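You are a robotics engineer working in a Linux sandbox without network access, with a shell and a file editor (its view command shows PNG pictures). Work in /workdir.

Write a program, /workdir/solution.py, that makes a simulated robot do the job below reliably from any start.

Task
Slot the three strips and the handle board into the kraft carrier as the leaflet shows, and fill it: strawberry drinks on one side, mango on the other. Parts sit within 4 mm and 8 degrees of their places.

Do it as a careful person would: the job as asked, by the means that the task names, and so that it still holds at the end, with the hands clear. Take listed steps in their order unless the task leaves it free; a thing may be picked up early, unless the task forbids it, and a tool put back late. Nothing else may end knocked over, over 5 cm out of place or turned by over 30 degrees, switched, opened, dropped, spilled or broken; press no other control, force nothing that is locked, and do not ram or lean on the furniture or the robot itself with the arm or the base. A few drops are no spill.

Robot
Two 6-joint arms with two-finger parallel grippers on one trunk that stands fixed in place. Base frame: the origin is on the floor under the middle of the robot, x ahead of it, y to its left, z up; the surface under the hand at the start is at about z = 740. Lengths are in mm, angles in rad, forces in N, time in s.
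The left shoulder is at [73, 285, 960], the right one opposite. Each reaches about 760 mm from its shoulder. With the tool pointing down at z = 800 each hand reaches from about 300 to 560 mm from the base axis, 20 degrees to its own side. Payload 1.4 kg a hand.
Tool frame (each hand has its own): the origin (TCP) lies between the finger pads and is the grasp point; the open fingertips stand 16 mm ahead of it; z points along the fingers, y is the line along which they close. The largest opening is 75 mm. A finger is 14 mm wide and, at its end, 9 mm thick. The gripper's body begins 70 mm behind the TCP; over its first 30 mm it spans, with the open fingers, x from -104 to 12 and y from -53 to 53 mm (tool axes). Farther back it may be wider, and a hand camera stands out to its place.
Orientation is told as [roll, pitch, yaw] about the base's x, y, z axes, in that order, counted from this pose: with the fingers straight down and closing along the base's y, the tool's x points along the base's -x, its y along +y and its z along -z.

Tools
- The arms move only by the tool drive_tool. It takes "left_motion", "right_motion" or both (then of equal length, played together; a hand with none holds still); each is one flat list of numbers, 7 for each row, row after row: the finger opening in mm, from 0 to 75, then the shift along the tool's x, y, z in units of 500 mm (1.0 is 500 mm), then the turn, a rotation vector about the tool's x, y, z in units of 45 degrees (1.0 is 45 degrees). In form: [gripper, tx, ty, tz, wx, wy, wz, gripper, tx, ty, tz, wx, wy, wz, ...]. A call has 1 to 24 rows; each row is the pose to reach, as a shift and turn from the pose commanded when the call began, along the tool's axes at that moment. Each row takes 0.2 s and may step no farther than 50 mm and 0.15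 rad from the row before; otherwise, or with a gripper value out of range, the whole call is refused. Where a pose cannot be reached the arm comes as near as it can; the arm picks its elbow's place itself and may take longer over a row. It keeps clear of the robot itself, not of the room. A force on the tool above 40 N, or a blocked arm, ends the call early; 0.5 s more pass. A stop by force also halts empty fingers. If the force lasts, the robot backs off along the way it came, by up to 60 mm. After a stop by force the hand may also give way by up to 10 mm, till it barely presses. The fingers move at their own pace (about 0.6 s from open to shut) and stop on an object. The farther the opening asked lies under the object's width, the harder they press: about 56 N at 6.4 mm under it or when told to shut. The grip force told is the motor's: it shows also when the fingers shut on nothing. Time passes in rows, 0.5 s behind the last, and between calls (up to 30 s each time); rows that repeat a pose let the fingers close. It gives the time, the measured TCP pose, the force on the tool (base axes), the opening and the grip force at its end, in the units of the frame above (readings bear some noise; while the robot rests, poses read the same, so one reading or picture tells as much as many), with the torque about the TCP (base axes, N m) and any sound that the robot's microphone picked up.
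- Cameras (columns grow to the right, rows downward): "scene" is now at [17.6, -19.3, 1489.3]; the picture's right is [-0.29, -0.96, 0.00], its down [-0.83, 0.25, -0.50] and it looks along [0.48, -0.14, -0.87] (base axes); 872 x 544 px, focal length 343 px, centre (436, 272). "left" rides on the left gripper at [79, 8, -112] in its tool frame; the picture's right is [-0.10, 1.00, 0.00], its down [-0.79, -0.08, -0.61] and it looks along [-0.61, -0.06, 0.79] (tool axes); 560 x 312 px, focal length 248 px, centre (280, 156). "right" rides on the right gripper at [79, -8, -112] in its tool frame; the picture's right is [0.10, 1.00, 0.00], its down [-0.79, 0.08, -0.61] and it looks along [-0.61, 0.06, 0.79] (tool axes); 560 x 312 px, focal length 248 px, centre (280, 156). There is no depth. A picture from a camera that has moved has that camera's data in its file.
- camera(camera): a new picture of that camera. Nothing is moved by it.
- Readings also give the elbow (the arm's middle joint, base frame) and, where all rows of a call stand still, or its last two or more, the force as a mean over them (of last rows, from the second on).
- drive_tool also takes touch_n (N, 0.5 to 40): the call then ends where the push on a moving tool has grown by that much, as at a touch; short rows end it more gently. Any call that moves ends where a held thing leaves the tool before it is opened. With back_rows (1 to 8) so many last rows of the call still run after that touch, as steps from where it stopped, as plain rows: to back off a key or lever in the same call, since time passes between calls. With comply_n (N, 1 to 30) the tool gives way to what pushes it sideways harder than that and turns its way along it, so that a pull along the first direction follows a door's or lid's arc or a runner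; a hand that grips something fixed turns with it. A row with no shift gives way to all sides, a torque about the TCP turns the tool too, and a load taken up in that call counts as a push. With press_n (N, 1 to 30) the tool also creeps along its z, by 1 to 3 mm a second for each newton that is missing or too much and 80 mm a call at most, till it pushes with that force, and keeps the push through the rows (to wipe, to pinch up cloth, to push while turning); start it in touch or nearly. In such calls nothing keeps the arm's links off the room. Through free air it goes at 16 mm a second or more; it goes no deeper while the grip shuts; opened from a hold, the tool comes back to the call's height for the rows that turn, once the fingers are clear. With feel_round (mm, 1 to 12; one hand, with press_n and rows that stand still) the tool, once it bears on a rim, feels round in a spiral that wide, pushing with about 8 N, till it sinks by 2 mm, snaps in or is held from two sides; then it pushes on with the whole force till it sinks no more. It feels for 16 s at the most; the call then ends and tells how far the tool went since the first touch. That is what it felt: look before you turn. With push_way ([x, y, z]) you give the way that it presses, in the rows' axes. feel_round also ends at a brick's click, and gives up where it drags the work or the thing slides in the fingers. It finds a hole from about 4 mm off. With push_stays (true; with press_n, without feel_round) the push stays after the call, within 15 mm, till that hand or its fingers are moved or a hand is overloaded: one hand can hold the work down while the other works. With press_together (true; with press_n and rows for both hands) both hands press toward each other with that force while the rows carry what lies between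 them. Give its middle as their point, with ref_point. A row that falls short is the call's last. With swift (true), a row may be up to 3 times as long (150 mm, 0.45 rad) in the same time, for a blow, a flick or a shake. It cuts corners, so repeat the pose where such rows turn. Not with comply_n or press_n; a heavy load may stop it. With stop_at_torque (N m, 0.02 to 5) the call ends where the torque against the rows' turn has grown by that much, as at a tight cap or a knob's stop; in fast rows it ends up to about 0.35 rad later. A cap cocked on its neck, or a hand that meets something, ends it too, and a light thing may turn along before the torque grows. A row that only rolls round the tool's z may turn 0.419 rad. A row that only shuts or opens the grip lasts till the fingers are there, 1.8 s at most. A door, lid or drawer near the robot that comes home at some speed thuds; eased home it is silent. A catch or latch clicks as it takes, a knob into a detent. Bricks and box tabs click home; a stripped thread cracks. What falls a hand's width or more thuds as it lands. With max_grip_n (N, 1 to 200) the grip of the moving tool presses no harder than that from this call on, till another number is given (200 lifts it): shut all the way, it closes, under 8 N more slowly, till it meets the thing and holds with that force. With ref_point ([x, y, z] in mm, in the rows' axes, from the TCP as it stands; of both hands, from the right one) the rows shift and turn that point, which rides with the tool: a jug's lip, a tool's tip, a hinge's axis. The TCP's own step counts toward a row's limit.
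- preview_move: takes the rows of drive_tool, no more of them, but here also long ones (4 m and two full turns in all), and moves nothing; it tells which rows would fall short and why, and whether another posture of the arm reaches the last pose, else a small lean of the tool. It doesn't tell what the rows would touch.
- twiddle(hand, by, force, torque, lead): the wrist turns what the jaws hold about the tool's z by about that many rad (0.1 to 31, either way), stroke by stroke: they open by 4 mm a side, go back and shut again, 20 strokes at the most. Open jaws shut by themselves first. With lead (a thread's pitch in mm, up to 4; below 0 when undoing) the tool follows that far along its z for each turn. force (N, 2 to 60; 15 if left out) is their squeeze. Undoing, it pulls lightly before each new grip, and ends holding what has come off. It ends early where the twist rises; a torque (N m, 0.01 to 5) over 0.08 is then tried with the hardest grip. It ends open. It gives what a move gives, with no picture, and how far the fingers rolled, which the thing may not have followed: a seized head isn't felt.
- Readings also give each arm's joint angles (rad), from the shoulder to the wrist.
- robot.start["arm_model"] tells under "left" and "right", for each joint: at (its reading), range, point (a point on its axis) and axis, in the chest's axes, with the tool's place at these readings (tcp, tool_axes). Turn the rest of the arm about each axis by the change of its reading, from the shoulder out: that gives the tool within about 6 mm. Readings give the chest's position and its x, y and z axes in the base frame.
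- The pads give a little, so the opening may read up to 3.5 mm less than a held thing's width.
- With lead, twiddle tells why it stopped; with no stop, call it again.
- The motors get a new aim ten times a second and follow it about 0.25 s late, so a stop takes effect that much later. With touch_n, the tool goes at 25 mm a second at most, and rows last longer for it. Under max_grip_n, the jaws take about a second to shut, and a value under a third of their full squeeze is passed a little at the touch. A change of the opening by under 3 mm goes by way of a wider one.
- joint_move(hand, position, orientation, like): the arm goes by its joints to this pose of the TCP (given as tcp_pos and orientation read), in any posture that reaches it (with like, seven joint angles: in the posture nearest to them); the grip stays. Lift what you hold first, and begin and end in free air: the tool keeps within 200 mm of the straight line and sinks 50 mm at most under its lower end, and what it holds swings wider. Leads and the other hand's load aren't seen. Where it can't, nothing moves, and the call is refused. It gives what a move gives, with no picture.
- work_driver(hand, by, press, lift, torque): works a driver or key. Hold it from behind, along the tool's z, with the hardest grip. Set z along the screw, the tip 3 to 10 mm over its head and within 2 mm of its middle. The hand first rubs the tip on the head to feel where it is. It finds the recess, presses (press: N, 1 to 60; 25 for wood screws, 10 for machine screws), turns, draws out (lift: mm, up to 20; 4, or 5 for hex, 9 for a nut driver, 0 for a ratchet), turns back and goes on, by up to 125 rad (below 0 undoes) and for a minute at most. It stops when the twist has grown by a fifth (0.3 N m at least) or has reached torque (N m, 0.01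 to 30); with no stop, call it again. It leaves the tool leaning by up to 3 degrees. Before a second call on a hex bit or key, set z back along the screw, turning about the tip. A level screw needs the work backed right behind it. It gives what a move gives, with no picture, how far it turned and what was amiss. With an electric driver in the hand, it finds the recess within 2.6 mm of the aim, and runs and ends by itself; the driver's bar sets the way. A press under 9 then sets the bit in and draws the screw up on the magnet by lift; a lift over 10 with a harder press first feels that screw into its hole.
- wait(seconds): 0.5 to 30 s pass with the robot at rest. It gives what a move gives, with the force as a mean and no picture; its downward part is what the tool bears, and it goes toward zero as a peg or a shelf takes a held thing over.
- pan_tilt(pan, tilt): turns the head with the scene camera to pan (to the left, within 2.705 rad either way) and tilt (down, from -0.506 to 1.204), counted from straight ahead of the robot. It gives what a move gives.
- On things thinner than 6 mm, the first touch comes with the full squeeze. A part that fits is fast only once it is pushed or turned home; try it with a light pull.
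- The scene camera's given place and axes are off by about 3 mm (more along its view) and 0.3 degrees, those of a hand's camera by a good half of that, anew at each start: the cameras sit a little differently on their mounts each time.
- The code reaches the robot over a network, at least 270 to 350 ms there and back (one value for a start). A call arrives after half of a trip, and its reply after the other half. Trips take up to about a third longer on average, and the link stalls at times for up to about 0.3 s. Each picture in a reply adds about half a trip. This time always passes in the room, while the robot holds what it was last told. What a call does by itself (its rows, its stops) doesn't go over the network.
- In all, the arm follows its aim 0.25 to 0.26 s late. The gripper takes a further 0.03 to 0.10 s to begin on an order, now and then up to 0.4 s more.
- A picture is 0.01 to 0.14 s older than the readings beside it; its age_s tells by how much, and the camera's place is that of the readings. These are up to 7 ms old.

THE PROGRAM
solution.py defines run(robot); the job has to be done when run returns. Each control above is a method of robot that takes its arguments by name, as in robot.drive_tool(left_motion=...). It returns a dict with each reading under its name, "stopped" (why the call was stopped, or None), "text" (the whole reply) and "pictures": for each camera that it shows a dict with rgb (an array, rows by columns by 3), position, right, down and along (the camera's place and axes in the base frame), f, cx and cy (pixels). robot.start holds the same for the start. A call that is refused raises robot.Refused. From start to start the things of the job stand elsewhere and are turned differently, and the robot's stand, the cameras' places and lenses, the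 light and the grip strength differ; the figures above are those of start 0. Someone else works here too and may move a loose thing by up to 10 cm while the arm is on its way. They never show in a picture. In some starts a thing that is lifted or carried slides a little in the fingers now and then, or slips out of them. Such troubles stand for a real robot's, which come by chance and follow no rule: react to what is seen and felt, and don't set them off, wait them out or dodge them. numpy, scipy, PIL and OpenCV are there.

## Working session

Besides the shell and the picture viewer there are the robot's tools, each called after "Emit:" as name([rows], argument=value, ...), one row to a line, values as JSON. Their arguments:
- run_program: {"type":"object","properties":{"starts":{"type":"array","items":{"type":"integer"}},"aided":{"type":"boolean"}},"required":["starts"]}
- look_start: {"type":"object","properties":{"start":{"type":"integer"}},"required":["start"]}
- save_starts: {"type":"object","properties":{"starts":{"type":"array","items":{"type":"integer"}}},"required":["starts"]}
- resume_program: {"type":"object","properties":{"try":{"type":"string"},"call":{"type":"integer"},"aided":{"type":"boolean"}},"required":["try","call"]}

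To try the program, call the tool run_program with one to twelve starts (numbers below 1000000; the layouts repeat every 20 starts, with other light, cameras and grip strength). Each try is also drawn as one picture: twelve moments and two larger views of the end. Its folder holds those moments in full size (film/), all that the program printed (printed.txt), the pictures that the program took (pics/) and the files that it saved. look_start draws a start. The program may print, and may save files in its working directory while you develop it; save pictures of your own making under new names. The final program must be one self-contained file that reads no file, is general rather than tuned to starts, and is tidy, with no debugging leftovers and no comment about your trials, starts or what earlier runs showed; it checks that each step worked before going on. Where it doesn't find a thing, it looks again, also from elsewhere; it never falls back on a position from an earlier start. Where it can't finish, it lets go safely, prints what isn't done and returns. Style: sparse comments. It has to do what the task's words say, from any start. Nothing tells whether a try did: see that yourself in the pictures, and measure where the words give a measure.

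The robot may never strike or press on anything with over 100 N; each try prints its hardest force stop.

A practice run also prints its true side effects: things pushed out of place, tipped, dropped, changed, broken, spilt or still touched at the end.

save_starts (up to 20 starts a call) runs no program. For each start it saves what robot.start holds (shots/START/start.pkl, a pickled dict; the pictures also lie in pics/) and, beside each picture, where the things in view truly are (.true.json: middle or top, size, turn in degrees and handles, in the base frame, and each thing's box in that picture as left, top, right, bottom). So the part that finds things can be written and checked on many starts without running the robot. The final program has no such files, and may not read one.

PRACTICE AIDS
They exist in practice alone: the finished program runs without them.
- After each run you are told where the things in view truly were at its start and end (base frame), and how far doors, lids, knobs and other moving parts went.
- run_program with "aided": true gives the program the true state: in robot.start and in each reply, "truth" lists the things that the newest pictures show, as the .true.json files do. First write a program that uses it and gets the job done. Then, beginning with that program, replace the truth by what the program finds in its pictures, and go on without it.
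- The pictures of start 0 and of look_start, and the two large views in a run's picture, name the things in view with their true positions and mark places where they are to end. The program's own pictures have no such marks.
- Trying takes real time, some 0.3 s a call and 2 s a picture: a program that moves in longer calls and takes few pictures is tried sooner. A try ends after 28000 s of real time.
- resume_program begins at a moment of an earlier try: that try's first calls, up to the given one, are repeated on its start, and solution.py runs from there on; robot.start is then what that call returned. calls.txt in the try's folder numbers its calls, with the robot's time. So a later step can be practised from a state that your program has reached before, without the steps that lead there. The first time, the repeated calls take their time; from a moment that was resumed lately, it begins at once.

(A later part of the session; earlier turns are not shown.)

```bash
cd /workdir; cat src/find.py src/table.py
```

```text
def grid(low, high, spacing):
    return np.stack(np.meshgrid(*(np.arange(a, b + 1, spacing) for a, b in zip(low, high))), -1).reshape(-1, 2)


def lookup(view, image, P):
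    """The image's values where the points show, zero where the robot or the picture's border hides them."""
    U = view.pixels(P)
    I = np.clip(np.rint(U), 0, view.size - 1).astype(int)
    return image[I[..., 1], I[..., 0]] * view.open_at(U)


def on_table(spots, height=0.0):
    return np.c_[spots, np.full(len(spots), TABLE + height)]


def loose_root(shift=4.0, angle=3.0):
    return np.diag(sigmas(shift, shift, 2, .4, .4, angle))


def edge_values(view, maps, C, H):
    """For marks with middles C and half spans H in the camera's frame: the maps' values there, and their sizes."""
    U = C[..., :2] / np.maximum(C[..., 2:], 1)
    t = H[..., :2] - U * H[..., 2:]
    kind = np.rint(np.arctan2(t[..., 0], -t[..., 1]) / np.pi * 12).astype(int) % 12
    I = np.clip(np.rint(U * view.f + view.c), 0, view.size - 1).astype(int)
    return maps[kind, I[..., 1], I[..., 0]] * ((I > 0) & (I < view.size - 1)).all(-1), np.hypot(t[..., 0], t[..., 1])


def outline(shape, eye):
    """Marks on those edges of the shape that are seen from the eye."""
    edges = shape.edges(eye)
    mid, half = pieces(edges, np.linalg.norm(edges[:, 1] - edges[:, 0], axis=1) / shape.radius * 5)
    seen = ~shape.hides(eye, mid)
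    return mid[seen], half[seen]


def sweep(view, shape, spots, yaws, others=(), tries=6):
    """Tries a shape standing at every spot and heading; returns the best fits, the best first."""
    if not len(spots):
        return []
    maps, back, scores = view.slopes * view.free, inverse(view.T), []
    for yaw in yaws:
        T = flat(*spots.mean(0), yaw)
        mid, half = (P @ (back @ T)[:3, :3].T for P in outline(shape, apply(inverse(T), view.T[:3, 3])))
        C = (apply(back, on_table(spots))[:, None] + mid).astype(np.float32)
        scores.append(edge_values(view, maps, C, half)[0].mean(1))
    scores, fits = np.array(scores), []
    for _ in range(tries):
        k, i = np.unravel_index(scores.argmax(), scores.shape)
        scores[np.ix_(np.abs(wrap(yaws - yaws[k], np.pi)) < .15, np.linalg.norm(spots - spots[i], axis=1) < shape.radius / 8)] = -1
        T = flat(*spots[i], yaws[k])
        fits.append(refine(view, shape, T, T, loose_root(), others, (4, 3, 2)))
    return sorted(fits, key=lambda fit: -fit.score)


def open_spots(view, low, high, spacing, others):
    """Spots on the table top that no leaflet hides and no other thing stands on."""
    spots = grid(low, high, spacing)
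    green = cv2.morphologyEx((view.tints['table'] > .5).astype(np.uint8), cv2.MORPH_OPEN, np.ones((5, 5)))
    if not green.any():
        return spots[:0]
    top = cv2.fillConvexPoly(np.zeros_like(green), cv2.convexHull(cv2.findNonZero(green)), 1)
    spots = spots[lookup(view, top, on_table(spots)) > 0]
    spots = spots[~hidden(view.T[:3, 3], on_table(spots, 30), [other for other in others if other[0] is LEAFLET])]
    for shape, T in others:
        if len(shape.slabs):
            spots = spots[gap(shape, T, on_table(spots, 10)) > 10]
    return spots


def find_brown(view, shape, low, high, yaw, others=()):
    """The carrier, the rack or the stand, with what stands in it; yaw is a guess, good to a quarter turn."""
    spots, brown = open_spots(view, low, high, 4.0, others), view.tints['brown']
    width = np.abs(shape.lines[..., :2]).max((0, 1)).min() * .6
    around = np.c_[grid((-width, -width), (width, width), width), np.full(9, 18)]
    spots = spots[lookup(view, brown, on_table(spots)[:, None] + around).mean(1) > .7]
    fits = sweep(view, shape, spots, yaw + np.radians(np.arange(-90, 90, 3.0)), others)
    return fits[0] if fits else Fit(np.eye(4))


def find_leaflets(view):
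    """The job's leaflet, and the next one to its right."""
    yaws, found = np.radians(np.arange(-96, -83, 1.0)), []
    spots = grid((400, -300), (720, 300), 4.0)
    green, along = view.tints['table'], np.linspace(-200, 200, 15)[:, None] * Y
    for _ in range(2):
        foot = on_table(spots)[:, None] + along
        fits = sweep(view, LEAFLET, spots[lookup(view, green, foot + (22, 0, 25)).mean(1) < .05], yaws, tries=6)
        if not fits or fits[0].share < .4:
            break
        found.append(fits[0])
        spots = fits[0].T[:2, 3] + grid((-40, -620), (40, -470), 4.0)
    return found


CAP_TOP = np.array([(0, 0, 84), (7, 0, 84), (-7, 0, 84), (0, 7, 84), (0, -7, 84)], float)


def capped(view, flavour, T, others=()):
    """Whether the cap of a bottle at T has its colour, as far as the others don't hide it."""
    P = apply(T, CAP_TOP)
    return np.maximum(lookup(view, view.tints[flavour], P), hidden(view.T[:3, 3], P, others)).mean() > .6


def find_bottles(view, others):
    """Standing bottles, as (flavour, fit), the surest first."""
    spots, colours, found = open_spots(view, NEAR, FAR, 2.5, others), view.tints, []
    if not len(spots):
        return []
    base = on_table(spots)
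    toward = unit((view.T[:3, 3] - base) * (1, 1, 0))
    for flavour in FLAVOURS:
        cap = lookup(view, colours[flavour], base[:, None] + CAP_TOP).mean(1)
        shoulder = lookup(view, colours[flavour], base + 17.5 * toward + Z * 63)
        label = lookup(view, cv2.blur(colours[flavour], (3, 3)), base + 19 * toward + Z * 46)
        score = cap - .3 * shoulder + .2 * label - (cap < .6)
        for _ in range(24):
            i = score.argmax()
            if score[i] < .5:
                break
            score[np.linalg.norm(spots - spots[i], axis=1) < 12] = -1
            T = flat(*spots[i], 0)
            fit = refine(view, BOTTLE, T, T, loose_root(3, .01), others, (3, 2))
            if capped(view, flavour, fit.T):
                found.append((flavour, fit))
    single = []
    for flavour, fit in sorted(found, key=lambda f: -f[1].score):
        if all(np.linalg.norm(fit.T[:2, 3] - other.T[:2, 3]) > 33 for _, other in single):
            single.append((flavour, fit))
    return single


def unexplained(view, others):
    """The view's maps of edges, faded where the other things have theirs."""
    known = np.zeros_like(view.free)
    for k, (shape, T) in enumerate(others):
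        mid, half = view.marks(shape, T, others[:k] + others[k + 1:])
        ends = view.pixels(apply(T, np.stack([mid - 1.25 * half, mid + 1.25 * half], 1)))
        cv2.polylines(known, list(np.rint(ends).astype(np.int32)), False, 1, 2)
    return view.slopes * view.free * (1 - .7 * known.astype(np.float32))


def tumbled(view, shape, tint, others, count, random):
    """Random middles and turns of a fallen part; each middle is on the ray of a pixel that has its colour."""
    U = np.argwhere(view.tints[tint] * view.free > .5)[:, ::-1]
    P = view.on_level(U, TABLE + 20)
    inside = ((P[:, :2] > NEAR) & (P[:, :2] < FAR)).all(1)
    inside &= ~hidden(view.T[:3, 3], P, [other for other in others if other[0] in (LEAFLET, TRUNK)])
    if not inside.any():
        return np.zeros((0, 3)), np.zeros((0, 3, 3))
    weights = inside * (1 - .85 * hidden(view.T[:3, 3], view.on_level(U, TABLE + 5), others))
    U = random.choice(U, count, p=weights / weights.sum()) + random.normal(0, 1.2, (count, 2))
    sometimes = lambda share, low, high: random.uniform(low, high, count) * (random.random(count) < share)
    on_edge = random.integers(4, size=count) * np.pi / 2 + sometimes(.3, -.8, .8)
    R = Rotation.from_euler('ZXZ', np.c_[sometimes(1, 0, 2 * np.pi), sometimes(.75, -1.5, 1.5), on_edge]).as_matrix() @ turn(X * np.pi / 2)
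    return view.on_level(U, TABLE + shape.depth(R) + R[:, 2] @ shape.middle + sometimes(.4, 0, 56)), R


def likeness(view, maps, shape, tint, middles, R):
    """How well the edges and colours of the picture agree with the shape in each of these poses."""
    if shape is BOTTLE:
        x = unit(np.cross(view.T[:3, 3] - middles, R[:, :, 2]))
        R, inside = np.stack([x, np.cross(R[:, :, 2], x), R[:, :, 2]], 2), np.outer((-15, -4, 7, 39, 41), Z)
    else:
        inside = np.insert(grid((-1, -1), (1, 1), 1), 1, 0, 1) * (28, 0, 17)
    colour = lookup(view, view.tints[tint], middles[:, None] + inside @ R.transpose(0, 2, 1)).mean(1)
    mid, half = outline(shape, shape.middle + Y * 400)
    turned = (R.transpose(0, 2, 1) @ view.T[:3, :3]).astype(np.float32)
    C = apply(inverse(view.T), middles).astype(np.float32)[:, None] + (mid - shape.middle).astype(np.float32) @ turned
    values, sizes = edge_values(view, maps, C, half.astype(np.float32) @ turned)
    return (values * sizes).sum(1) * (.2 + colour)


def find_fallen(views, shape, tint, others, guesses, random):
    """A part in whatever pose suits all the views best; returns its fit to the last of them."""
    small = [view if view is views[0] else view.halved() for view in views]
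    maps = [unexplained(view, others) for view in small]
    score = lambda p, R: sum(likeness(view, m, shape, tint, p, R) for view, m in zip(small, maps))
    found = []
    for view in [small[0], small[-1]] * 6:
        p, R = tumbled(view, shape, tint, others, 40000, random)
        best = np.argsort(-score(p, R))[:60] if len(p) else []
        found += zip(p[best], R[best])
    if found:
        p, R = map(np.array, zip(*found))
        for sigma in np.geomspace(3.5, .8, 7):
            steps = random.normal(0, sigma, (len(p), 40, 6)) * (np.arange(40) > 0)[:, None]
            p = (p[:, None] + steps[..., :3]).reshape(-1, 3)
            R = (turn(steps[..., 3:].reshape(-1, 3) / shape.radius).reshape(-1, 40, 3, 3) @ R[:, None]).reshape(-1, 3, 3)
            values = score(p, R) - np.maximum(TABLE - 2 + shape.depth(R) + R[:, 2] @ shape.middle - p[:, 2], 0)
            best = values.reshape(-1, 40).argmax(1) + np.arange(0, len(p), 40)
            p, R, values = p[best], R[best], values[best]
        guesses = list(guesses)
        for _ in range(14):
            i = values.argmax()
            guesses.append(pose(p[i] - R[i] @ shape.middle, R[i]))
            values[(np.linalg.norm(p - p[i], axis=1) < 7) & (R[:, :, 2] @ R[i, :, 2] > .97)] = -99
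    root, results = carry(pose(-shape.middle)) * sigmas(1.5, 1.5, 1.5, 2, 2, 2), [(-1e3, Fit(np.eye(4)))]
    for T in guesses:
        total = 0
        for view in views:
            fit = refine(view, shape, T, T, root, others, (3, 2))
            T, total = fit.T, total + fit.score * (fit.count > 0)
        middle = apply(T, CAP_TOP if shape is BOTTLE and T[2, 2] > .9 else [shape.middle])
        if max(lookup(view, cv2.dilate(view.tints[tint], np.ones((5, 5))), middle).mean() for view in views) > .6:
            results.append((total, fit))
    return max(results, key=lambda result: result[0])[1]


class Station:
    """The robot and the things on its table: looking at them, and moving between them."""
    MARGIN = 18.0
    CLUTTER = TABLE + 105

    def __init__(self, robot):
        self.robot, self.belief, self.things = robot, Belief(), []
        self.arms = [Arm(robot, self.belief, hand) for hand in ('left', 'right')]
        self.head, self.head_given = Body(self.belief), camera_pose(robot.start['pictures']['scene'])
        self.head.put(self.head_given, spread_of(3, 3, 4, .35, .35, .35))
        self.random = np.random.default_rng(0)

    def thing(self, shape):
        self.things.append(Body(self.belief, shape))
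        return self.things[-1]

    def other(self, arm):
        return self.arms[arm is self.arms[0]]

    def standing(self, but=()):
        return [(TRUNK, np.eye(4))] + [(thing.shape, thing.T) for thing in self.things if thing.known and thing not in but]

    def look(self, arm=None, masked=True):
        name = arm.hand if arm else 'scene'
        pic = self.robot.camera(camera=name)['pictures'][name]
        if arm:
            arm.note_pose(camera_pose(pic) @ inverse(arm.mount))
        else:
            self.head.local = camera_pose(pic) @ inverse(self.head_given) @ self.head.local
            self.head_given = camera_pose(pic)
        view = View(pic, arm.camera if arm else self.head)
        if masked:
            self.mask(view)
        return view

    def mask(self, view):
        view.T = view.camera.T
        for arm in self.arms:
            balls = () if view.camera is arm.camera else np.delete(arm.bulk(arm.q)[0], np.s_[11:-4], 0)
            view.cover([apply(arm.T, hull) for hull in hand_hulls(arm.width)], balls)

    def whole(self, body):
        """The shape of a body together with what stands in it, and these things."""
        inside = [thing for thing in self.things if thing.known and thing.parent is body]
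        return Group([(body.shape, np.eye(4))] + [(thing.shape, thing.local) for thing in inside]), [body] + inside

    def fit(self, view, body, shape, but, extra=0.0):
        """The best fit within what is believed of the body's pose, widened by the covariance extra."""
        view.T, J = view.camera.T, body.against(view.camera)
        root = np.linalg.cholesky(J @ self.belief.P @ J.T + extra + spread_of(.2, .2, .2, .1, .1, .1))
        return search(view, shape, body.T, root, self.standing(but))

    def measure(self, view, body, need=.45, jolt=None, shape=None, but=()):
        """Fits the body to the picture and learns from it; returns whether it was there (None if it can't tell).

        jolt is the covariance of a sudden shift, which is believed only where the picture speaks clearly for it.
        """
        shape, but = shape or body.shape, [body, *but]
        fit = self.fit(view, body, shape, but)
        if jolt is not None and fit.share < .8:
            wide = self.fit(view, body, shape, but, jolt)
            if wide.score > fit.score + 2 + .06 * wide.count and wide.share > need + .1:
                body.loosen(jolt)
                fit = wide
        if fit.count < 12 or fit.share < need:
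            return False if fit.count >= 12 and fit.share < .8 * need else None
        middle = pose(shape.middle)
        if fit.rough:
            self.belief.learn(body.against(view.camera), fit.info, fit.pull, spread_of(1, 1, 1, .5, .5, .5, about=middle))
            fit = self.fit(view, body, shape, but)
        if fit.share >= need:
            far = max(1, np.linalg.norm(apply(body.T, shape.middle) - view.T[:3, 3]) / 250)
            floor = spread_of(.15, .15, .2, .15, .15, .1, about=middle) * far ** 2
            self.belief.learn(body.against(view.camera), fit.info, fit.pull, floor)
        view.T = view.camera.T
        return True

    def locate(self, view, but=()):
        """Finds roughly where the camera is, from all that stands on the table taken as one rigid thing."""
        things = [thing for thing in self.things if thing.known and thing.shape is not LEAFLET and thing not in but
                  and thing.parent not in self.arms]
        anchor = min(things, key=lambda thing: np.linalg.norm(thing.T[:3, 3] - apply(view.T, Z * 200)))
        shape = Group([(thing.shape, inverse(anchor.T) @ thing.T) for thing in things])
        fit = self.fit(view, anchor, shape, things, spread_of(1, 1, 1, .3, .3, .3))
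        if fit.share < .42 or fit.count < 80:
            return False
        self.belief.learn(anchor.against(view.camera), fit.info, fit.pull, spread_of(2, 2, 2, .6, .6, .6))
        view.T = view.camera.T
        return True

    def clearance(self, arm, q, width=None, but=()):
        """For each posture, the room to the things, above all clutter, and to the other arm."""
        T, bulk = arm.chain.frames(q)[0], arm.bulk(q)
        balls = hand_balls(arm.grip if width is None else width)
        if arm.load and arm.load not in but:
            balls = np.vstack([balls, carried(arm.load.local[None], arm.load.shape.balls)[0]])
        balls = np.concatenate([carried(T, balls), bulk[:, 7:11]], 1)
        P, r = balls[..., :3].reshape(-1, 3), balls[..., 3].ravel()
        lowest = P[:, 2] - r
        room = lowest - TABLE
        for shape, at in self.standing([*but, arm.load]):
            near = np.abs(apply(inverse(at), P) - shape.box[0]) < shape.box[1] + r[:, None] + 30
            near = near[:, 0] & near[:, 1] & near[:, 2]
            room[near] = np.minimum(room[near], gap(shape, at, P[near]) - r[near])
        other = self.other(arm)
        mine, others = arm.bulk(arm.as_read(q)), other.bulk(other.as_read([other.q, *other.ahead])).reshape(1, -1, 4)
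        arms = np.minimum(apart(mine[:, 3:], others) - 22, arm.leeway(q) + 8)
        return np.c_[np.minimum(room.reshape(len(T), -1).min(1), 30), lowest.reshape(len(T), -1).min(1) - self.CLUTTER, arms]

    def route(self, arm, goal):
        """Joint angles on a free way to the posture goal, or None."""
        ends = np.array([arm.q, goal])
        poses, at_ends = arm.chain.frames(ends)[0], self.clearance(arm, ends)

        def slack(q):
            away = np.linalg.norm(arm.chain.frames(q)[0][:, None, :3, 3] - poses[:, :3, 3], axis=2)
            need = np.minimum((at_ends - 1.5 + .3 * away[..., None]).min(1), self.MARGIN)
            return (self.clearance(arm, q) - need).min(1)

        def leg(a, b):
            return np.linspace(a, b, int(np.abs((b - a) * (1.5, 1.5, 1.2, 1, 1, .6)).max() / .045) + 2)[1:]

        if slack(leg(*ends)).min() >= 0:
            return ends
        lifted, room = arm.solve(np.array([raised(T, h) for T in poses for h in (25, 50, 80, 120)]))
        around = ends[0] + self.random.random((240, 1)).round(1) * (ends[1] - ends[0])
        around[:120] = np.repeat(ends, 60, 0)
        around += self.random.normal(size=around.shape) * (.1, .2, .2, .2, .05, .05) * self.random.uniform(.2, 1.5, (240, 1))
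        around = np.clip(around, arm.chain.low + .1, arm.chain.high - .1)
        nodes = np.vstack([lifted[room > .02], around[around[:, 2] > .45]])
        nodes = np.vstack([ends, nodes[slack(nodes) > 1]])
        cost = np.linalg.norm((nodes[:, None] - nodes) * (1.5, 1.5, 1.2, .7, .7, .3), axis=2)
        queue, came = [(0, 0, 0, 0)], {}
        for _ in range(500):
            while queue and queue[0][2] in came:
                heapq.heappop(queue)
            if not queue:
                break
            _, spent, i, before = heapq.heappop(queue)
            if i and slack(leg(nodes[before], nodes[i])).min() < 0:
                continue
            came[i] = before
            if i == 1:
                way = [1]
                while way[0]:
                    way.insert(0, came[way[0]])
                return nodes[way]
            for j in range(len(nodes)):
                heapq.heappush(queue, (spent + cost[i, j] + 1.5 * cost[j, 1], spent + cost[i, j] + .05, j, i))
        return None

    def travel(self, arm, goal):
        q, room = arm.solve(goal)
        if room[0] < 0:
            raise Trouble(f'the {arm.hand} hand cannot reach {goal[:3, 3].round()}')
        if self.clearance(arm, q)[0, 2] < self.MARGIN:
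            self.park(self.other(arm))
        way = self.route(arm, q[0])
        if way is None and not self.parked(self.other(arm)) and goal is not arm.rest:
            self.park(self.other(arm))
            way = self.route(arm, q[0])
        if way is None:
            raise Trouble(f'the {arm.hand} arm finds no free way to {goal[:3, 3].round()}')
        rows = []
        for a, b in zip(way, way[1:]):
            t = np.linspace(0, 1, int(np.abs((b - a) * (1.4, 1.4, 1.2, 1, 1, .8)).max() / .085) + 3)[1:, None]
            rows.append(a + (b - a) * (.4 * t + .3 * (1 - np.cos(np.pi * t))))
        if not arm.follow(np.vstack(rows)):
            self.check_load(arm)
            raise Trouble(f'the {arm.hand} arm was stopped on its way')
        self.check_load(arm)

    def check_load(self, arm):
        if arm.load and not arm.holding():
            raise Trouble('a part slipped out of the fingers')

    def parked(self, arm):
        return arm.miss(arm.rest) < 50

    def park(self, arm):
        if not self.parked(arm):
            self.travel(arm, arm.rest)

    def headroom(self, arm, T, low, high):
        """The greatest height between low and high up to which the hand can rise straight from T."""
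        heights = np.linspace(low, high, 8)
        reachable = np.cumprod(arm.solve(np.array([raised(T, h) for h in heights]))[1] > .025)
        return heights[max(reachable.sum() - 1, 0)]

    def lookouts(self, arm, points, distances, margin, stay):
        """Random free poses of the hand from which the points lie in its camera's field."""
        n, middle = 1500, points.mean(0)
        draw = lambda low, high: self.random.uniform(low, high, n)
        bearing = arm.bearing(pose(middle))
        poses = np.tile(np.eye(4), (n, 1, 1))
        poses[:, :3, :3] = Rotation.from_euler('ZYX', np.c_[bearing + draw(-1.6, 1.6), draw(-.9, .1), draw(-.35, .35)]).as_matrix() @ DOWN
        view = View(self.robot.start['pictures'][arm.hand], arm.camera)
        view.cover([apply(arm.T, hull) for hull in hand_hulls(arm.width)], rim=6)
        view.T = arm.camera.local
        aims = view.T[:3, 3] + view.rays(np.c_[draw(90, 470), draw(50, 180)]) * draw(*distances)[:, None]
        poses[:, :3, 3] = middle - (poses[:, :3, :3] @ aims[..., None])[..., 0]
        if stay:
            poses[0] = arm.T
        U = view.pixels((points - poses[:, None, :3, 3]) @ poses[:, :3, :3])
        poses = poses[(view.open_at(U).mean(1) > .7) & ((U > 8) & (U < view.size - 8)).all((1, 2))
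                      & (poses[:, 2, 3] > self.CLUTTER + 25)]
        if len(poses):
            q, room = arm.solve(poses)
            poses, q = poses[room > .12], q[room > .12]
        return list(poses[(self.clearance(arm, q) > (margin, 20, self.MARGIN + 4)).all(1)]) if len(poses) else []

    def viewpoint(self, arm, points, worth, distances, margin=25.0, stay=True):
        """A free pose from which the hand's camera sees the points, the best by worth(view)."""
        poses, view = [], View(self.robot.start['pictures'][arm.hand], arm.camera)
        for _ in range(5):
            if len(poses) < 30:
                poses += self.lookouts(arm, points, distances, margin, stay)
        best = None
        for T in poses[:60]:
            view.T, view.free = T @ arm.camera.local, np.ones_like(view.free)
            other = self.other(arm)
            view.cover([apply(at, hull) for at, width in ((T, arm.width), (other.T, other.width))
                        for hull in hand_hulls(width)], np.delete(other.bulk(other.q)[0], np.s_[11:-4], 0))
            value = worth(view) + .4 * (arm.miss(T) < 1)
            if best is None or value > best[0]:
                best = value, T

    def sharpness(self, view, body, alike=()):
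        """How well a picture from there would fix the body's pose; edges in front of alike things count little."""
        mid, half = view.marks(body.shape, body.T, self.standing([body]), 10.0)
        U, _, normals = view.normals(body.T, mid, half)
        J = view.jacobian(body.T, mid, normals) @ carry(pose(-body.shape.middle)) / np.repeat([1, body.shape.radius / 2], 3)
        J[hidden(view.T[:3, 3], view.on_level(U, TABLE), alike)] *= .5
        return -np.log(np.trace(np.linalg.inv(J.T @ J + np.eye(6) / 9)))
```

```bash
cd /workdir; cat src/scout.py src/plan.py
```

```text
ON_TABLE, UPRIGHT = spread_of(8, 8, .2, .1, .1, 4), spread_of(8, 8, .2, .1, .1, .01)
NUDGED, SHOVED, SHOVED_ROUND = spread_of(1, 1, 0, 0, 0, .6), spread_of(8, 8, 0, 0, 0, 4), spread_of(8, 8, 0, 0, 0, 0)


def fallen(body):
    return body.T[2, 2] < np.cos(np.radians(12))


def anyhow(body, mm, degrees):
    """The covariance of a pose that is equally unsure every way."""
    spin = 0 if body.shape is BOTTLE else degrees
    return spread_of(mm, mm, mm, degrees, degrees, spin, about=pose(body.shape.middle))


class Scout(Station):
    """Knows the things of the job and their places, and finds them again when they have moved or fallen."""

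    def __init__(self, robot):
        super().__init__(robot)
        self.holders = self.carrier, self.rack, self.stand = self.thing(CARRIER), self.thing(RACK), self.thing(STAND)
        self.leaflets = [self.thing(LEAFLET) for _ in range(2)]
        self.strips, self.board = [self.thing(STRIP) for _ in range(3)], self.thing(BOARD)
        self.bottles = {flavour: [self.thing(BOTTLE) for _ in range(4)] for flavour in FLAVOURS}
        self.cards = [*self.strips, self.board]
        self.colours = {card: 'brown' for card in self.cards}
        self.colours.update({bottle: flavour for flavour in FLAVOURS for bottle in self.bottles[flavour]})
        self.parts = list(self.colours)
        self.slots = {STRIP: (self.rack, [pose((0, y, FLOOR)) for y in RACK_Y]), BOARD: (self.stand, [pose(Z * FLOOR)])}
        for card, T in zip(self.cards, self.slots[STRIP][1] + self.slots[BOARD][1]):
            card.put(T, spread_of(1.5, .3, .2, 2, .2, .3), self.slots[card.shape][0])
        self.calibrated, self.near_side = [], None

    def seats(self, part):
        """Where the part may go, in the carrier's frame."""
        if part is self.board:
            return [pose(Z * FLOOR, turn(Z * a)) for a in (0, np.pi)]
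        if part.shape is STRIP:
            return [pose((SLOTS_X[self.strips.index(part)], 0, FLOOR), turn(Z * a)) for a in (np.pi / 2, -np.pi / 2)]
        if self.near_side is None:
            self.near_side = -1 if self.carrier.T[0, 1] > 0 else 1
        side = self.near_side * (1 if self.colours[part] == FLAVOURS[0] else -1)
        return [pose((x, side * CELLS_Y, FLOOR)) for x in CELLS_X]

    def vacant(self, places, holder, part):
        taken = [other.local[:3, 3] for other in self.whole(holder)[1] if other.shape is part.shape and other is not part]
        return [T for T in places if all(np.linalg.norm(p - T[:3, 3]) > 15 for p in taken)]

    def open_seats(self, part):
        return self.vacant(self.seats(part), self.carrier, part)

    def seated(self, part):
        if not part.known or part.parent is not self.carrier:
            return False
        if part.shape is STRIP and self.seated(self.board):
            return True
        level = np.cos(np.radians(7))
        return any(np.linalg.norm(T[:3, 3]) < 3.5 and T[2, 2] > level and (part.shape is BOTTLE or T[0, 0] > level)
                   for T in (inverse(seat) @ part.local for seat in self.seats(part)))

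    def set_down(self, body, T):
        body.put(flat(*T[:2, 3], yaw_of(T)), UPRIGHT if body.shape is BOTTLE else ON_TABLE)

    def survey(self):
        """Checks on everything in a picture from the head, and looks in it for what is missing."""
        for arm in self.arms:
            self.park(arm)
        view = self.look()
        if not self.leaflets[0].known:
            for leaflet, fit in zip(self.leaflets, find_leaflets(view)):
                self.set_down(leaflet, fit.T)
        for holder in self.holders:
            self.find_holder(view, holder)
        for bottle in self.parts[4:]:
            if bottle.known and bottle.parent is None:
                bottle.known = capped(view, self.colours[bottle], bottle.T) and self.measure(view, bottle, .55)
            elif self.seated(bottle):
                bottle.known = capped(view, self.colours[bottle], bottle.T, self.standing([bottle]))
        self.find_drinks(view)
        return view

    def turn_head(self):
        self.robot.pan_tilt(pan=self.random.uniform(-.45, .25), tilt=self.random.uniform(1.0, 1.15))
        self.head.loosen(spread_of(.5, .5, .5, .1, .1, .1))

    def find_holder(self, view, body):
        shape, parts = self.whole(body)
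        others = [other for other in self.standing(parts) if other[0] is not BOTTLE]
        if not body.known:
            self.set_down(body, find_brown(view, shape, NEAR, FAR, -np.pi / 2, others).T)
        else:
            there = body.T[:2, 3]
            fit = find_brown(view, shape, there - 130, there + 130, yaw_of(body.T), others)
            if fit.score > refine(view, shape, body.T, body.T, loose_root(), others, (3, 2)).score + 3:
                self.set_down(body, fit.T)
            else:
                body.loosen(NUDGED * 4)
        body.known = bool(self.measure(view, body, .4, shape=shape, but=parts))

    def find_drinks(self, view):
        """Looks for the missing drinks among what stands on the table."""
        found = find_bottles(view, self.standing())
        for flavour, bottles in self.bottles.items():
            fits = [fit for kind, fit in found if kind == flavour and fit.share > .58]
            for bottle, fit in zip([b for b in bottles if not b.known], fits):
                self.set_down(bottle, fit.T)
                self.measure(view, bottle)

    def find_holders(self):
        """Has the hands look for a carrier, rack or stand that the head did not find."""
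        for holder in self.holders:
            needed = holder is self.carrier or any(card.parent is holder for card in self.cards)
            for arm in self.arms:
                if needed and not holder.known:
                    holder.local = flat(380, 100 * arm.side, 0)
                    if self.face(arm, holder, (300, 420), 60):
                        self.find_holder(self.look(arm), holder)
            if needed and not holder.known:
                raise Trouble('the carrier, the rack or the stand is not to be seen')

    def find_part(self, part, overview):
        """Looks for a part that has fallen or is hidden: from the head, then closely from several places."""
        views, last = [overview], np.clip(part.T[:2, 3], (300, -350), (450, 200))
        for attempt in range(5):
            if part.shape is BOTTLE:
                guesses = [pose((x, y, FLOOR)) for x in CELLS_X for y in (-CELLS_Y, CELLS_Y)]
                guesses = [self.carrier.T @ T for T in self.vacant(guesses, self.carrier, part)]
            else:
                holder, slots = self.slots[part.shape]
                guesses = [holder.T @ T for T in self.vacant(slots, holder, part)] + [self.carrier.T @ self.seats(part)[0]]
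            fit = find_fallen(views, part.shape, self.colours[part], self.standing(), guesses, self.random)
            part.put(fit.T, anyhow(part, 2, 2.5))
            if attempt and fit.count > 25 and self.measure(views[-1], part, .56):
                if (np.abs(apply(inverse(self.carrier.T) @ part.T, part.shape.middle)[:2]) < (89, 46)).all():
                    part.hand_to(self.carrier)
                return
            if fit.share < .45:
                part.local = flat(*last + self.random.uniform(-45, 45, 2) * attempt, 0)
            arms = sorted(self.arms, key=lambda arm: self.random.normal(-arm.side * part.T[1, 3], 100))
            arm = next((arm for arm in arms if self.face(arm, part)), None)
            part.known = False
            if arm:
                views.append(self.arrive(arm))
                self.take_in(views[-1])
                if part.shape is BOTTLE:
                    self.find_drinks(views[-1])
            if part.known or not arm and not attempt:
                return

    def calibrate(self, arm):
        """Finds the hand's camera on its mount from the fingers, and the joints' errors from the things."""
        for _ in range(3):
            if self.face(arm, self.carrier, (270, 380), 29):
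                view = self.look(arm, masked=False)
                if arm.grip > 60:
                    self.measure(view, arm.fingers, shape=finger_shape(arm.width))
                self.mask(view)
                if self.locate(view):
                    self.take_in(view)
                    self.calibrated.append(arm)
                    return
        raise Trouble(f'the {arm.hand} camera does not find the things')

    def face(self, arm, body, distances=(170, 280), margin=25.0):
        """Brings the hand's camera to a new place with a good view of the body; returns whether there is one."""
        self.park(self.other(arm))
        points = apply(body.T, body.shape.lines[::len(body.shape.lines) // 12, 0])
        T = self.viewpoint(arm, points, lambda view: self.sharpness(view, body), distances, min(margin, 29), stay=False)
        if T is not None:
            self.travel(arm, T)
        return T is not None

    def arrive(self, arm):
        """A first picture after a long way."""
        view = self.look(arm)
        self.locate(view)
        return view

    def see_whole(self, view, body, need, jolt=None):
        """Measures the cards that stand in a thing, as each may lean, and then all of it together."""
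        for part in self.whole(body)[1][1:]:
            if part.shape is not BOTTLE:
                self.measure(view, part, .62)
        shape, parts = self.whole(body)
        return self.measure(view, body, need, jolt, shape, parts)

    def see(self, view, body):
        """Makes sure of a thing's place; returns whether it is in the picture's field at all."""
        shape, parts = self.whole(body)
        if len(view.marks(shape, body.T, self.standing(parts))[0]) < 35:
            return False
        jolt = anyhow(body, 4, 4) if fallen(body) else SHOVED_ROUND if body.shape is BOTTLE else SHOVED
        if self.see_whole(view, body, .5 if body.shape is BOTTLE else .47, jolt) is False:
            body.known = body in self.holders
            raise Trouble('a thing is not where it was')
        return True

    def take_in(self, view, but=()):
        """Measures whatever else the picture shows well."""
        for thing in self.things:
            if thing.known and thing.parent is None and thing.shape is not LEAFLET and thing not in but:
                U = view.pixels(apply(thing.T, thing.shape.middle))
                if view.open_at(U) and np.linalg.norm(thing.T[:3, 3] - view.T[:3, 3]) < 400:
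                    self.see_whole(view, thing, .65)

    def see_load(self, view, part):
        """Makes sure of how a part sits in the fingers."""
        before, slide = part.local, spread_of(3, .2, 3, .5, 6, .5, about=inverse(part.local) @ pose(Z * 8))
        if all(self.measure(view, part, .42, jolt) is False for jolt in (slide, 6 * slide + anyhow(part, 1, 2))):
            raise Trouble('the part in the fingers is not as it should be')
        if np.linalg.norm(unstep(inverse(before) @ part.local)[3:]) > .12:
            raise Trouble('a part has turned in the fingers')


TILTS, SWINGS = np.radians(np.arange(-14, 57, 7)), np.radians(np.arange(-105, 106, 15))
USELESS = -50.0


def spun(angle):
    return pose(R=turn(Z * angle))


def heading(T):
    """Which way a hand faces."""
    return np.arctan2(-T[0, 1], T[1, 1])


def backed(T, height):
    """Poses of the hand drawn back upward, within the plane of its pads."""
    out, y = np.array(T), T[..., :3, 1]
    out[..., :3, 3] += height * unit(Z - y * y[..., 2:])
    return out


def span(shape, grip):
    """How wide a part is between the fingers."""
    if shape is BOTTLE:
        return 24.8 if grip[2, 3] > 70 else 38.4
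    return CARD if abs(grip[1, 1]) > .7 else 54.0


def cap_grip(tilt):
    """The hand's pose on a bottle's cap, with the fingertips just clear of its shoulder."""
    overlap = max((7.2 - 7 * abs(np.sin(tilt))) / np.cos(tilt), 3)
    return hand_pose((0, 0, 81.7), 0, tilt) @ pose((1, 0, overlap - 14.5))


def top_grips(shape, places=None):
    """Grips on a card's top edge, and how well each is liked."""
    height, usual = (51, (10,)) if shape is STRIP else (106, (-35, -18, 0, 15))
    options = [(spun(flip) @ hand_pose((along, 0, height), 0, np.radians(tilt)), -abs(tilt - 12) / 10 - abs(along) / 25)
               for flip in (0, np.pi) for tilt in range(-10, 71, 5) for along in places or usual]
    return map(np.array, zip(*options))


def odd_grips(shape):
    """Grips for a part that has fallen; those after which it can go straight to its place are liked best."""
    if shape is BOTTLE:
        kinds = [(cap_grip(tilt), 6) for tilt in TILTS]
        kinds += [(hand_pose((0, 0, height), 0, np.radians(tilt)) @ pose(Z * -3), liking) for height, tilt, liking in
                  [(50, 53, 0), (44, 70, -9), (42, 90, -8), (42, -70, -9), (42, -90, -8), (30, 120, -11), (20, 160, -11)]]
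        options = [(spun(a) @ G, liking) for a in np.radians(np.arange(0, 360, 10)) for G, liking in kinds]
    else:
        end, places = (42, (-24, 24)) if shape is STRIP else (85, (-73, 73))
        options = [(G, liking + 4) for G, liking in zip(*top_grips(shape))]
        options += [(spun(flip) @ hand_pose((0, 0, 27), 0, -side * np.pi / 2) @ pose(Z * (3 - end)) @ hand_pose((0, 0, 0), 0, tilt) @ pose(R=DOWN), -1)
                    for flip in (0, np.pi) for side in (-1, 1) for tilt in np.radians([-50, -25, 0, 25, 50])]
        options += [(spun(flip) @ hand_pose((x, 0, 3), 0, np.pi + tilt), -1)
                    for flip in (0, np.pi) for x in (-22, 22) for tilt in np.radians([-30, 0, 30])]
        options += [(pose((x, 0, 27), turn(X * face)) @ hand_pose((0, 0, depth * -1), flip, tilt) @ pose(Z * -15),
                     min(depth, 3) - 10 * abs(tilt) - 4)
                    for x in places for face in (np.pi / 2, -np.pi / 2) for flip in (0, np.pi)
                    for tilt, depth in ((0, 0), (.2, -1), (-.2, -1), (0, 5), (.4, 4), (-.4, 4))]
    return map(np.array, zip(*options))


class Planner(Scout):
    """Chooses hands, grips and places. Grips are poses of the hand in the part's frame."""

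    def __init__(self, robot):
        super().__init__(robot)
        self.cell, self.troubles = None, 0

    def rate(self, arm, poses, rise, width, but=()):
        """How good each pose of the hand is, by its room to the joints' limits and to the things.

        After a trouble, chance has a say, so that the same choice is not made again and again.
        """
        q, room = arm.solve(np.concatenate([poses, backed(poses, rise)]))
        room, value = room.reshape(2, -1).min(0), np.full(len(poses), -99.0)
        good = np.flatnonzero(room > .02)
        if len(good):
            free = self.clearance(arm, q[good], width, but)[:, 0]
            value[good] = np.where(free > 1, 25 * np.minimum(room[good], .2) + .4 * np.minimum(free, 10), -99)
        return value + self.random.normal(0, .3 * min(self.troubles, 4), len(value))

    def rate_seats(self, arm, part, seats, grips):
        """How good each seat is with each grip."""
        poses = np.array([self.carrier.T @ seat @ G for seat in seats for G in grips])
        width, but = (34, [part]) if part.shape is BOTTLE else (12, [part, self.carrier, *self.strips])
        return self.rate(arm, poses, 68, width, but).reshape(len(seats), -1)

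    def plan_card(self, card):
        """The worth of the best way to take an upright card straight to its place, the hand for it and its grip."""
        grips, liking = top_grips(card.shape)
        options = []
        for arm in self.arms:
            value = self.rate(arm, card.T @ grips, 30, 22, [card]) + liking
            value += self.rate_seats(arm, card, self.open_seats(card), grips).max(0)
            options.append((value.max(), arm, grips[value.argmax()]))
        return max(options, key=lambda option: option[0])

    def plan_rescue(self, part, T):
        """The same for getting any hold of a part that lies or leans at T."""
        grips, liking = odd_grips(part.shape)
        poses = T @ grips
        slant = np.abs(poses[:, 2, 1])
        handy = (poses[:, 2, 2] < -.5) & (slant < (.2 if part.shape is BOTTLE else .85))
        spans, options = np.array([span(part.shape, G) for G in grips]), [(-99, None, None)]
        for arm in self.arms:
            for width in set(spans[handy]):
                k = np.flatnonzero(handy & (spans == width))
                value = self.rate(arm, poses[k], 40, width + 16, [part]) + liking[k] - 8 * slant[k] * (part.shape is BOTTLE)
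                options.append((value.max(), arm, grips[k[value.argmax()]]))
        return max(options, key=lambda option: option[0])

    def cap_grips(self, T, rise, width, but):
        """For each hand and tilt, how good the best heading is for holding a bottle at T, and that grip."""
        worths, best = [], []
        for arm in self.arms:
            grips = np.array([[spun(arm.bearing(T) - yaw_of(T) + a) @ cap_grip(tilt) for a in SWINGS] for tilt in TILTS])
            value = self.rate(arm, T @ grips.reshape(-1, 4, 4), rise, width, but).reshape(len(TILTS), -1)
            value -= .5 * np.abs(SWINGS) + 2 * np.abs(TILTS - .25)[:, None]
            worths.append(value.max(1))
            best.append(grips[np.arange(len(TILTS)), value.argmax(1)])
        return np.concatenate(worths), np.concatenate(best)

    def plan_bottle(self, bottles):
        """Which of these upright bottles of one flavour to take next, the hand for it and its grip; or None."""
        cells = self.open_seats(bottles[0])
        if not cells:
            return None
        picks = [self.cap_grips(b.T, 50, 42, [b]) for b in bottles]
        places = [self.cap_grips(self.carrier.T @ cell, 70, 34, bottles)[0] for cell in cells]
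        total = np.array([[pick[0] + place for place in places] for pick in picks])
        i, j = max(zip(*linear_sum_assignment(-total.max(2))), key=lambda pair: total[pair].max())
        k = total[i, j].argmax()
        if total[i, j, k] < USELESS:
            i, k = np.unravel_index(np.argmax([pick[0] for pick in picks]), (len(picks), 2 * len(TILTS)))
        self.cell = cells[j]
        return (bottles[i], self.arms[k // len(TILTS)], picks[i][1][k]) if picks[i][0][k] > USELESS else None

    def plan_any(self, part):
        value, arm, grip = (-99, None, None) if part.shape is BOTTLE or fallen(part) else self.plan_card(part)
        if value < USELESS:
            value, arm, grip = self.plan_rescue(part, part.T)
        return (part, arm, grip) if value > USELESS else None

    def choices(self):
        """Plans for the next part, the most pressing first: what lies in the carrier, the cards, the drinks."""
        waiting = [part for part in self.parts if not self.seated(part)]
        yield from (self.plan_any(part) for part in waiting if part.known and part.parent is self.carrier)
        if waiting[0].shape is not BOTTLE:
            if waiting[0].known:
                yield self.plan_any(waiting[0])
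            return
        for bottles in self.bottles.values():
            bottles = [b for b in bottles if b.known and b in waiting]
            if not all(map(fallen, bottles)):
                yield self.plan_bottle([b for b in bottles if not fallen(b)])
            yield from map(self.plan_any, bottles)

    def due(self, part):
        return all(map(self.seated, self.cards[:self.parts.index(part)]))

    def plan_seat(self, arm):
        """The seat for what the hand holds, as it now sits in the fingers; or None."""
        part, seats, grip, liking = arm.load, self.open_seats(arm.load), inverse(arm.load.local), 0
        if not seats or not self.due(part) or grip[2, 3] < 2 * part.shape.middle[2] - 14:
            return None
        if part.shape is BOTTLE:
            ahead = arm.bearing(self.carrier.T) - yaw_of(self.carrier.T) - heading(grip)
            swings, meant = np.radians(np.arange(-110, 111, 5)), seats[0] if self.cell is None else self.cell
            liking = np.ravel([-.5 * np.abs(swings) - 20 * (not np.allclose(cell, meant)) for cell in seats])
            seats = [cell @ spun(ahead + a) for cell in seats for a in swings]
        value = self.rate_seats(arm, part, seats, [grip])[:, 0] + liking
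        return seats[value.argmax()] if value.max() > USELESS else None

    def clear_spots(self, radius):
        """Spots on the table with nothing but its bare top round them."""
        view = self.survey()
        spots, disc = grid((240, -420), (540, 320), 12.0), grid((-4, -4), (4, 4), 1) / 4
        disc = np.pad(radius * disc[np.linalg.norm(disc, axis=1) <= 1], ((0, 0), (0, 1)))
        spots = spots[lookup(view, view.tints['table'], on_table(spots)[:, None] + disc).min(1) > .3]
        for shape, T in self.standing([arm.load for arm in self.arms]):
            spots = spots[gap(shape, T, on_table(spots, 15)) > radius + 6]
        return spots

    def plan_rest(self, arm):
        """A pose on the table for what the hand holds, from which it can best be taken on; or None."""
        part, grip, options = arm.load, inverse(arm.load.local), [(-200, None)]
        onward = lambda T: self.plan_rescue(part, T)[0] if T[2, 2] < .9 else -15
        if part.shape is BOTTLE:
            rests = [pose(R=turn(Y * a)) @ spun(-heading(grip)) for a in (0, np.pi / 2, -np.pi / 2)]
            cells = [self.cap_grips(self.carrier.T @ cell, 70, 34, [part])[0] for cell in self.open_seats(part)]
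            place = np.max(cells + [np.full(2 * len(TILTS), -20)], 0)
            onward = lambda T: self.plan_rescue(part, T)[0] if T[2, 2] < .9 else 30 + (self.cap_grips(T, 50, 42, [part])[0] + place).max()
        else:
            rests = [pose(R=turn(X * a)) for a in (0, np.pi / 2, -np.pi / 2)]
        for rest in (rest for rest in rests if (rest @ grip)[2, 2] < -.4):
            upright = part.shape is BOTTLE and rest[2, 2] > .9
            spots = self.clear_spots(28 if upright else part.shape.radius)
            if not len(spots):
                continue
            rest = pose(np.r_[-apply(rest, part.shape.middle)[:2], part.shape.depth(rest[:3, :3][None])]) @ rest
            spots, yaws = self.random.choice(spots, 1200), self.random.uniform(-np.pi, np.pi, 1200)
            poses = np.array([flat(*spot, yaw) @ rest for spot, yaw in zip(spots, yaws)])
            value = self.rate(arm, raised(poses, 2) @ grip, 50, arm.span + 16, [part])
            value -= np.linalg.norm(spots - (350, 0), axis=1) / 150
            options += [(value[k] + onward(poses[k]), poses[k]) for k in np.argsort(-value)[:150:5] if value[k] > USELESS]
        return max(options, key=lambda option: option[0])[1]

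    def plan_hand_over(self, giver):
        """A pose in the open for the card that the hand holds, and the other hand's grip on its top edge; or None."""
        card, taker, held = giver.load, self.other(giver), inverse(giver.load.local)
        grips, value = top_grips(card.shape, (-24, -12, 12) if card.shape is STRIP else None)
        between = apart(carried(grips, hand_balls(22)), carried(held[None], hand_balls(giver.span)))
        value += np.maximum(self.rate_seats(taker, card, self.seats(card), grips).max(0), -20)
        value += .4 * np.minimum(between, 40) - 99 * (between < 20)
        options = [(USELESS, None)]
        for k in np.argsort(-value)[:12:2]:
            poses = np.tile(np.eye(4), (8000, 1, 1))
            poses[:, :3, :3] = Rotation.from_quat(self.random.normal(size=(8000, 4))).as_matrix()
            poses[:, :3, 3] = self.random.uniform((290, -90, 930), (410, 90, 1010), (8000, 3)) - poses[:, :3, :3] @ card.shape.middle
            mine, its = (poses @ held)[:, :3, 2], (poses @ grips[k])[:, :3, 2]
            poses = poses[(np.maximum(mine[:, 2], its[:, 2]) < -.2) & ((its - mine)[:, 1] * giver.side > 0)]
            if value[k] < USELESS or not len(poses):
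                continue
            given, room = giver.solve(poses @ held)
            worth = value[k] + 25 * np.minimum(room, .25) - 99 * (room < .08)
            for distance, need in ((0, 12), (100, self.MARGIN + 28)):
                q, room = taker.solve(poses @ grips[k] @ pose(Z * -distance))
                bulks = [np.delete(arm.bulk(arm.as_read(at)), np.s_[15:21] if distance == 0 else [], 1)[:, 3:]
                         for arm, at in ((giver, given), (taker, q))]
                worth += 12 * np.minimum(room, .25) - 99 * ((room < .08) | (apart(*bulks) < need))
            options.append((worth.max(), (poses[worth.argmax()], grips[k])))
        return max(options, key=lambda option: option[0])[1]
```

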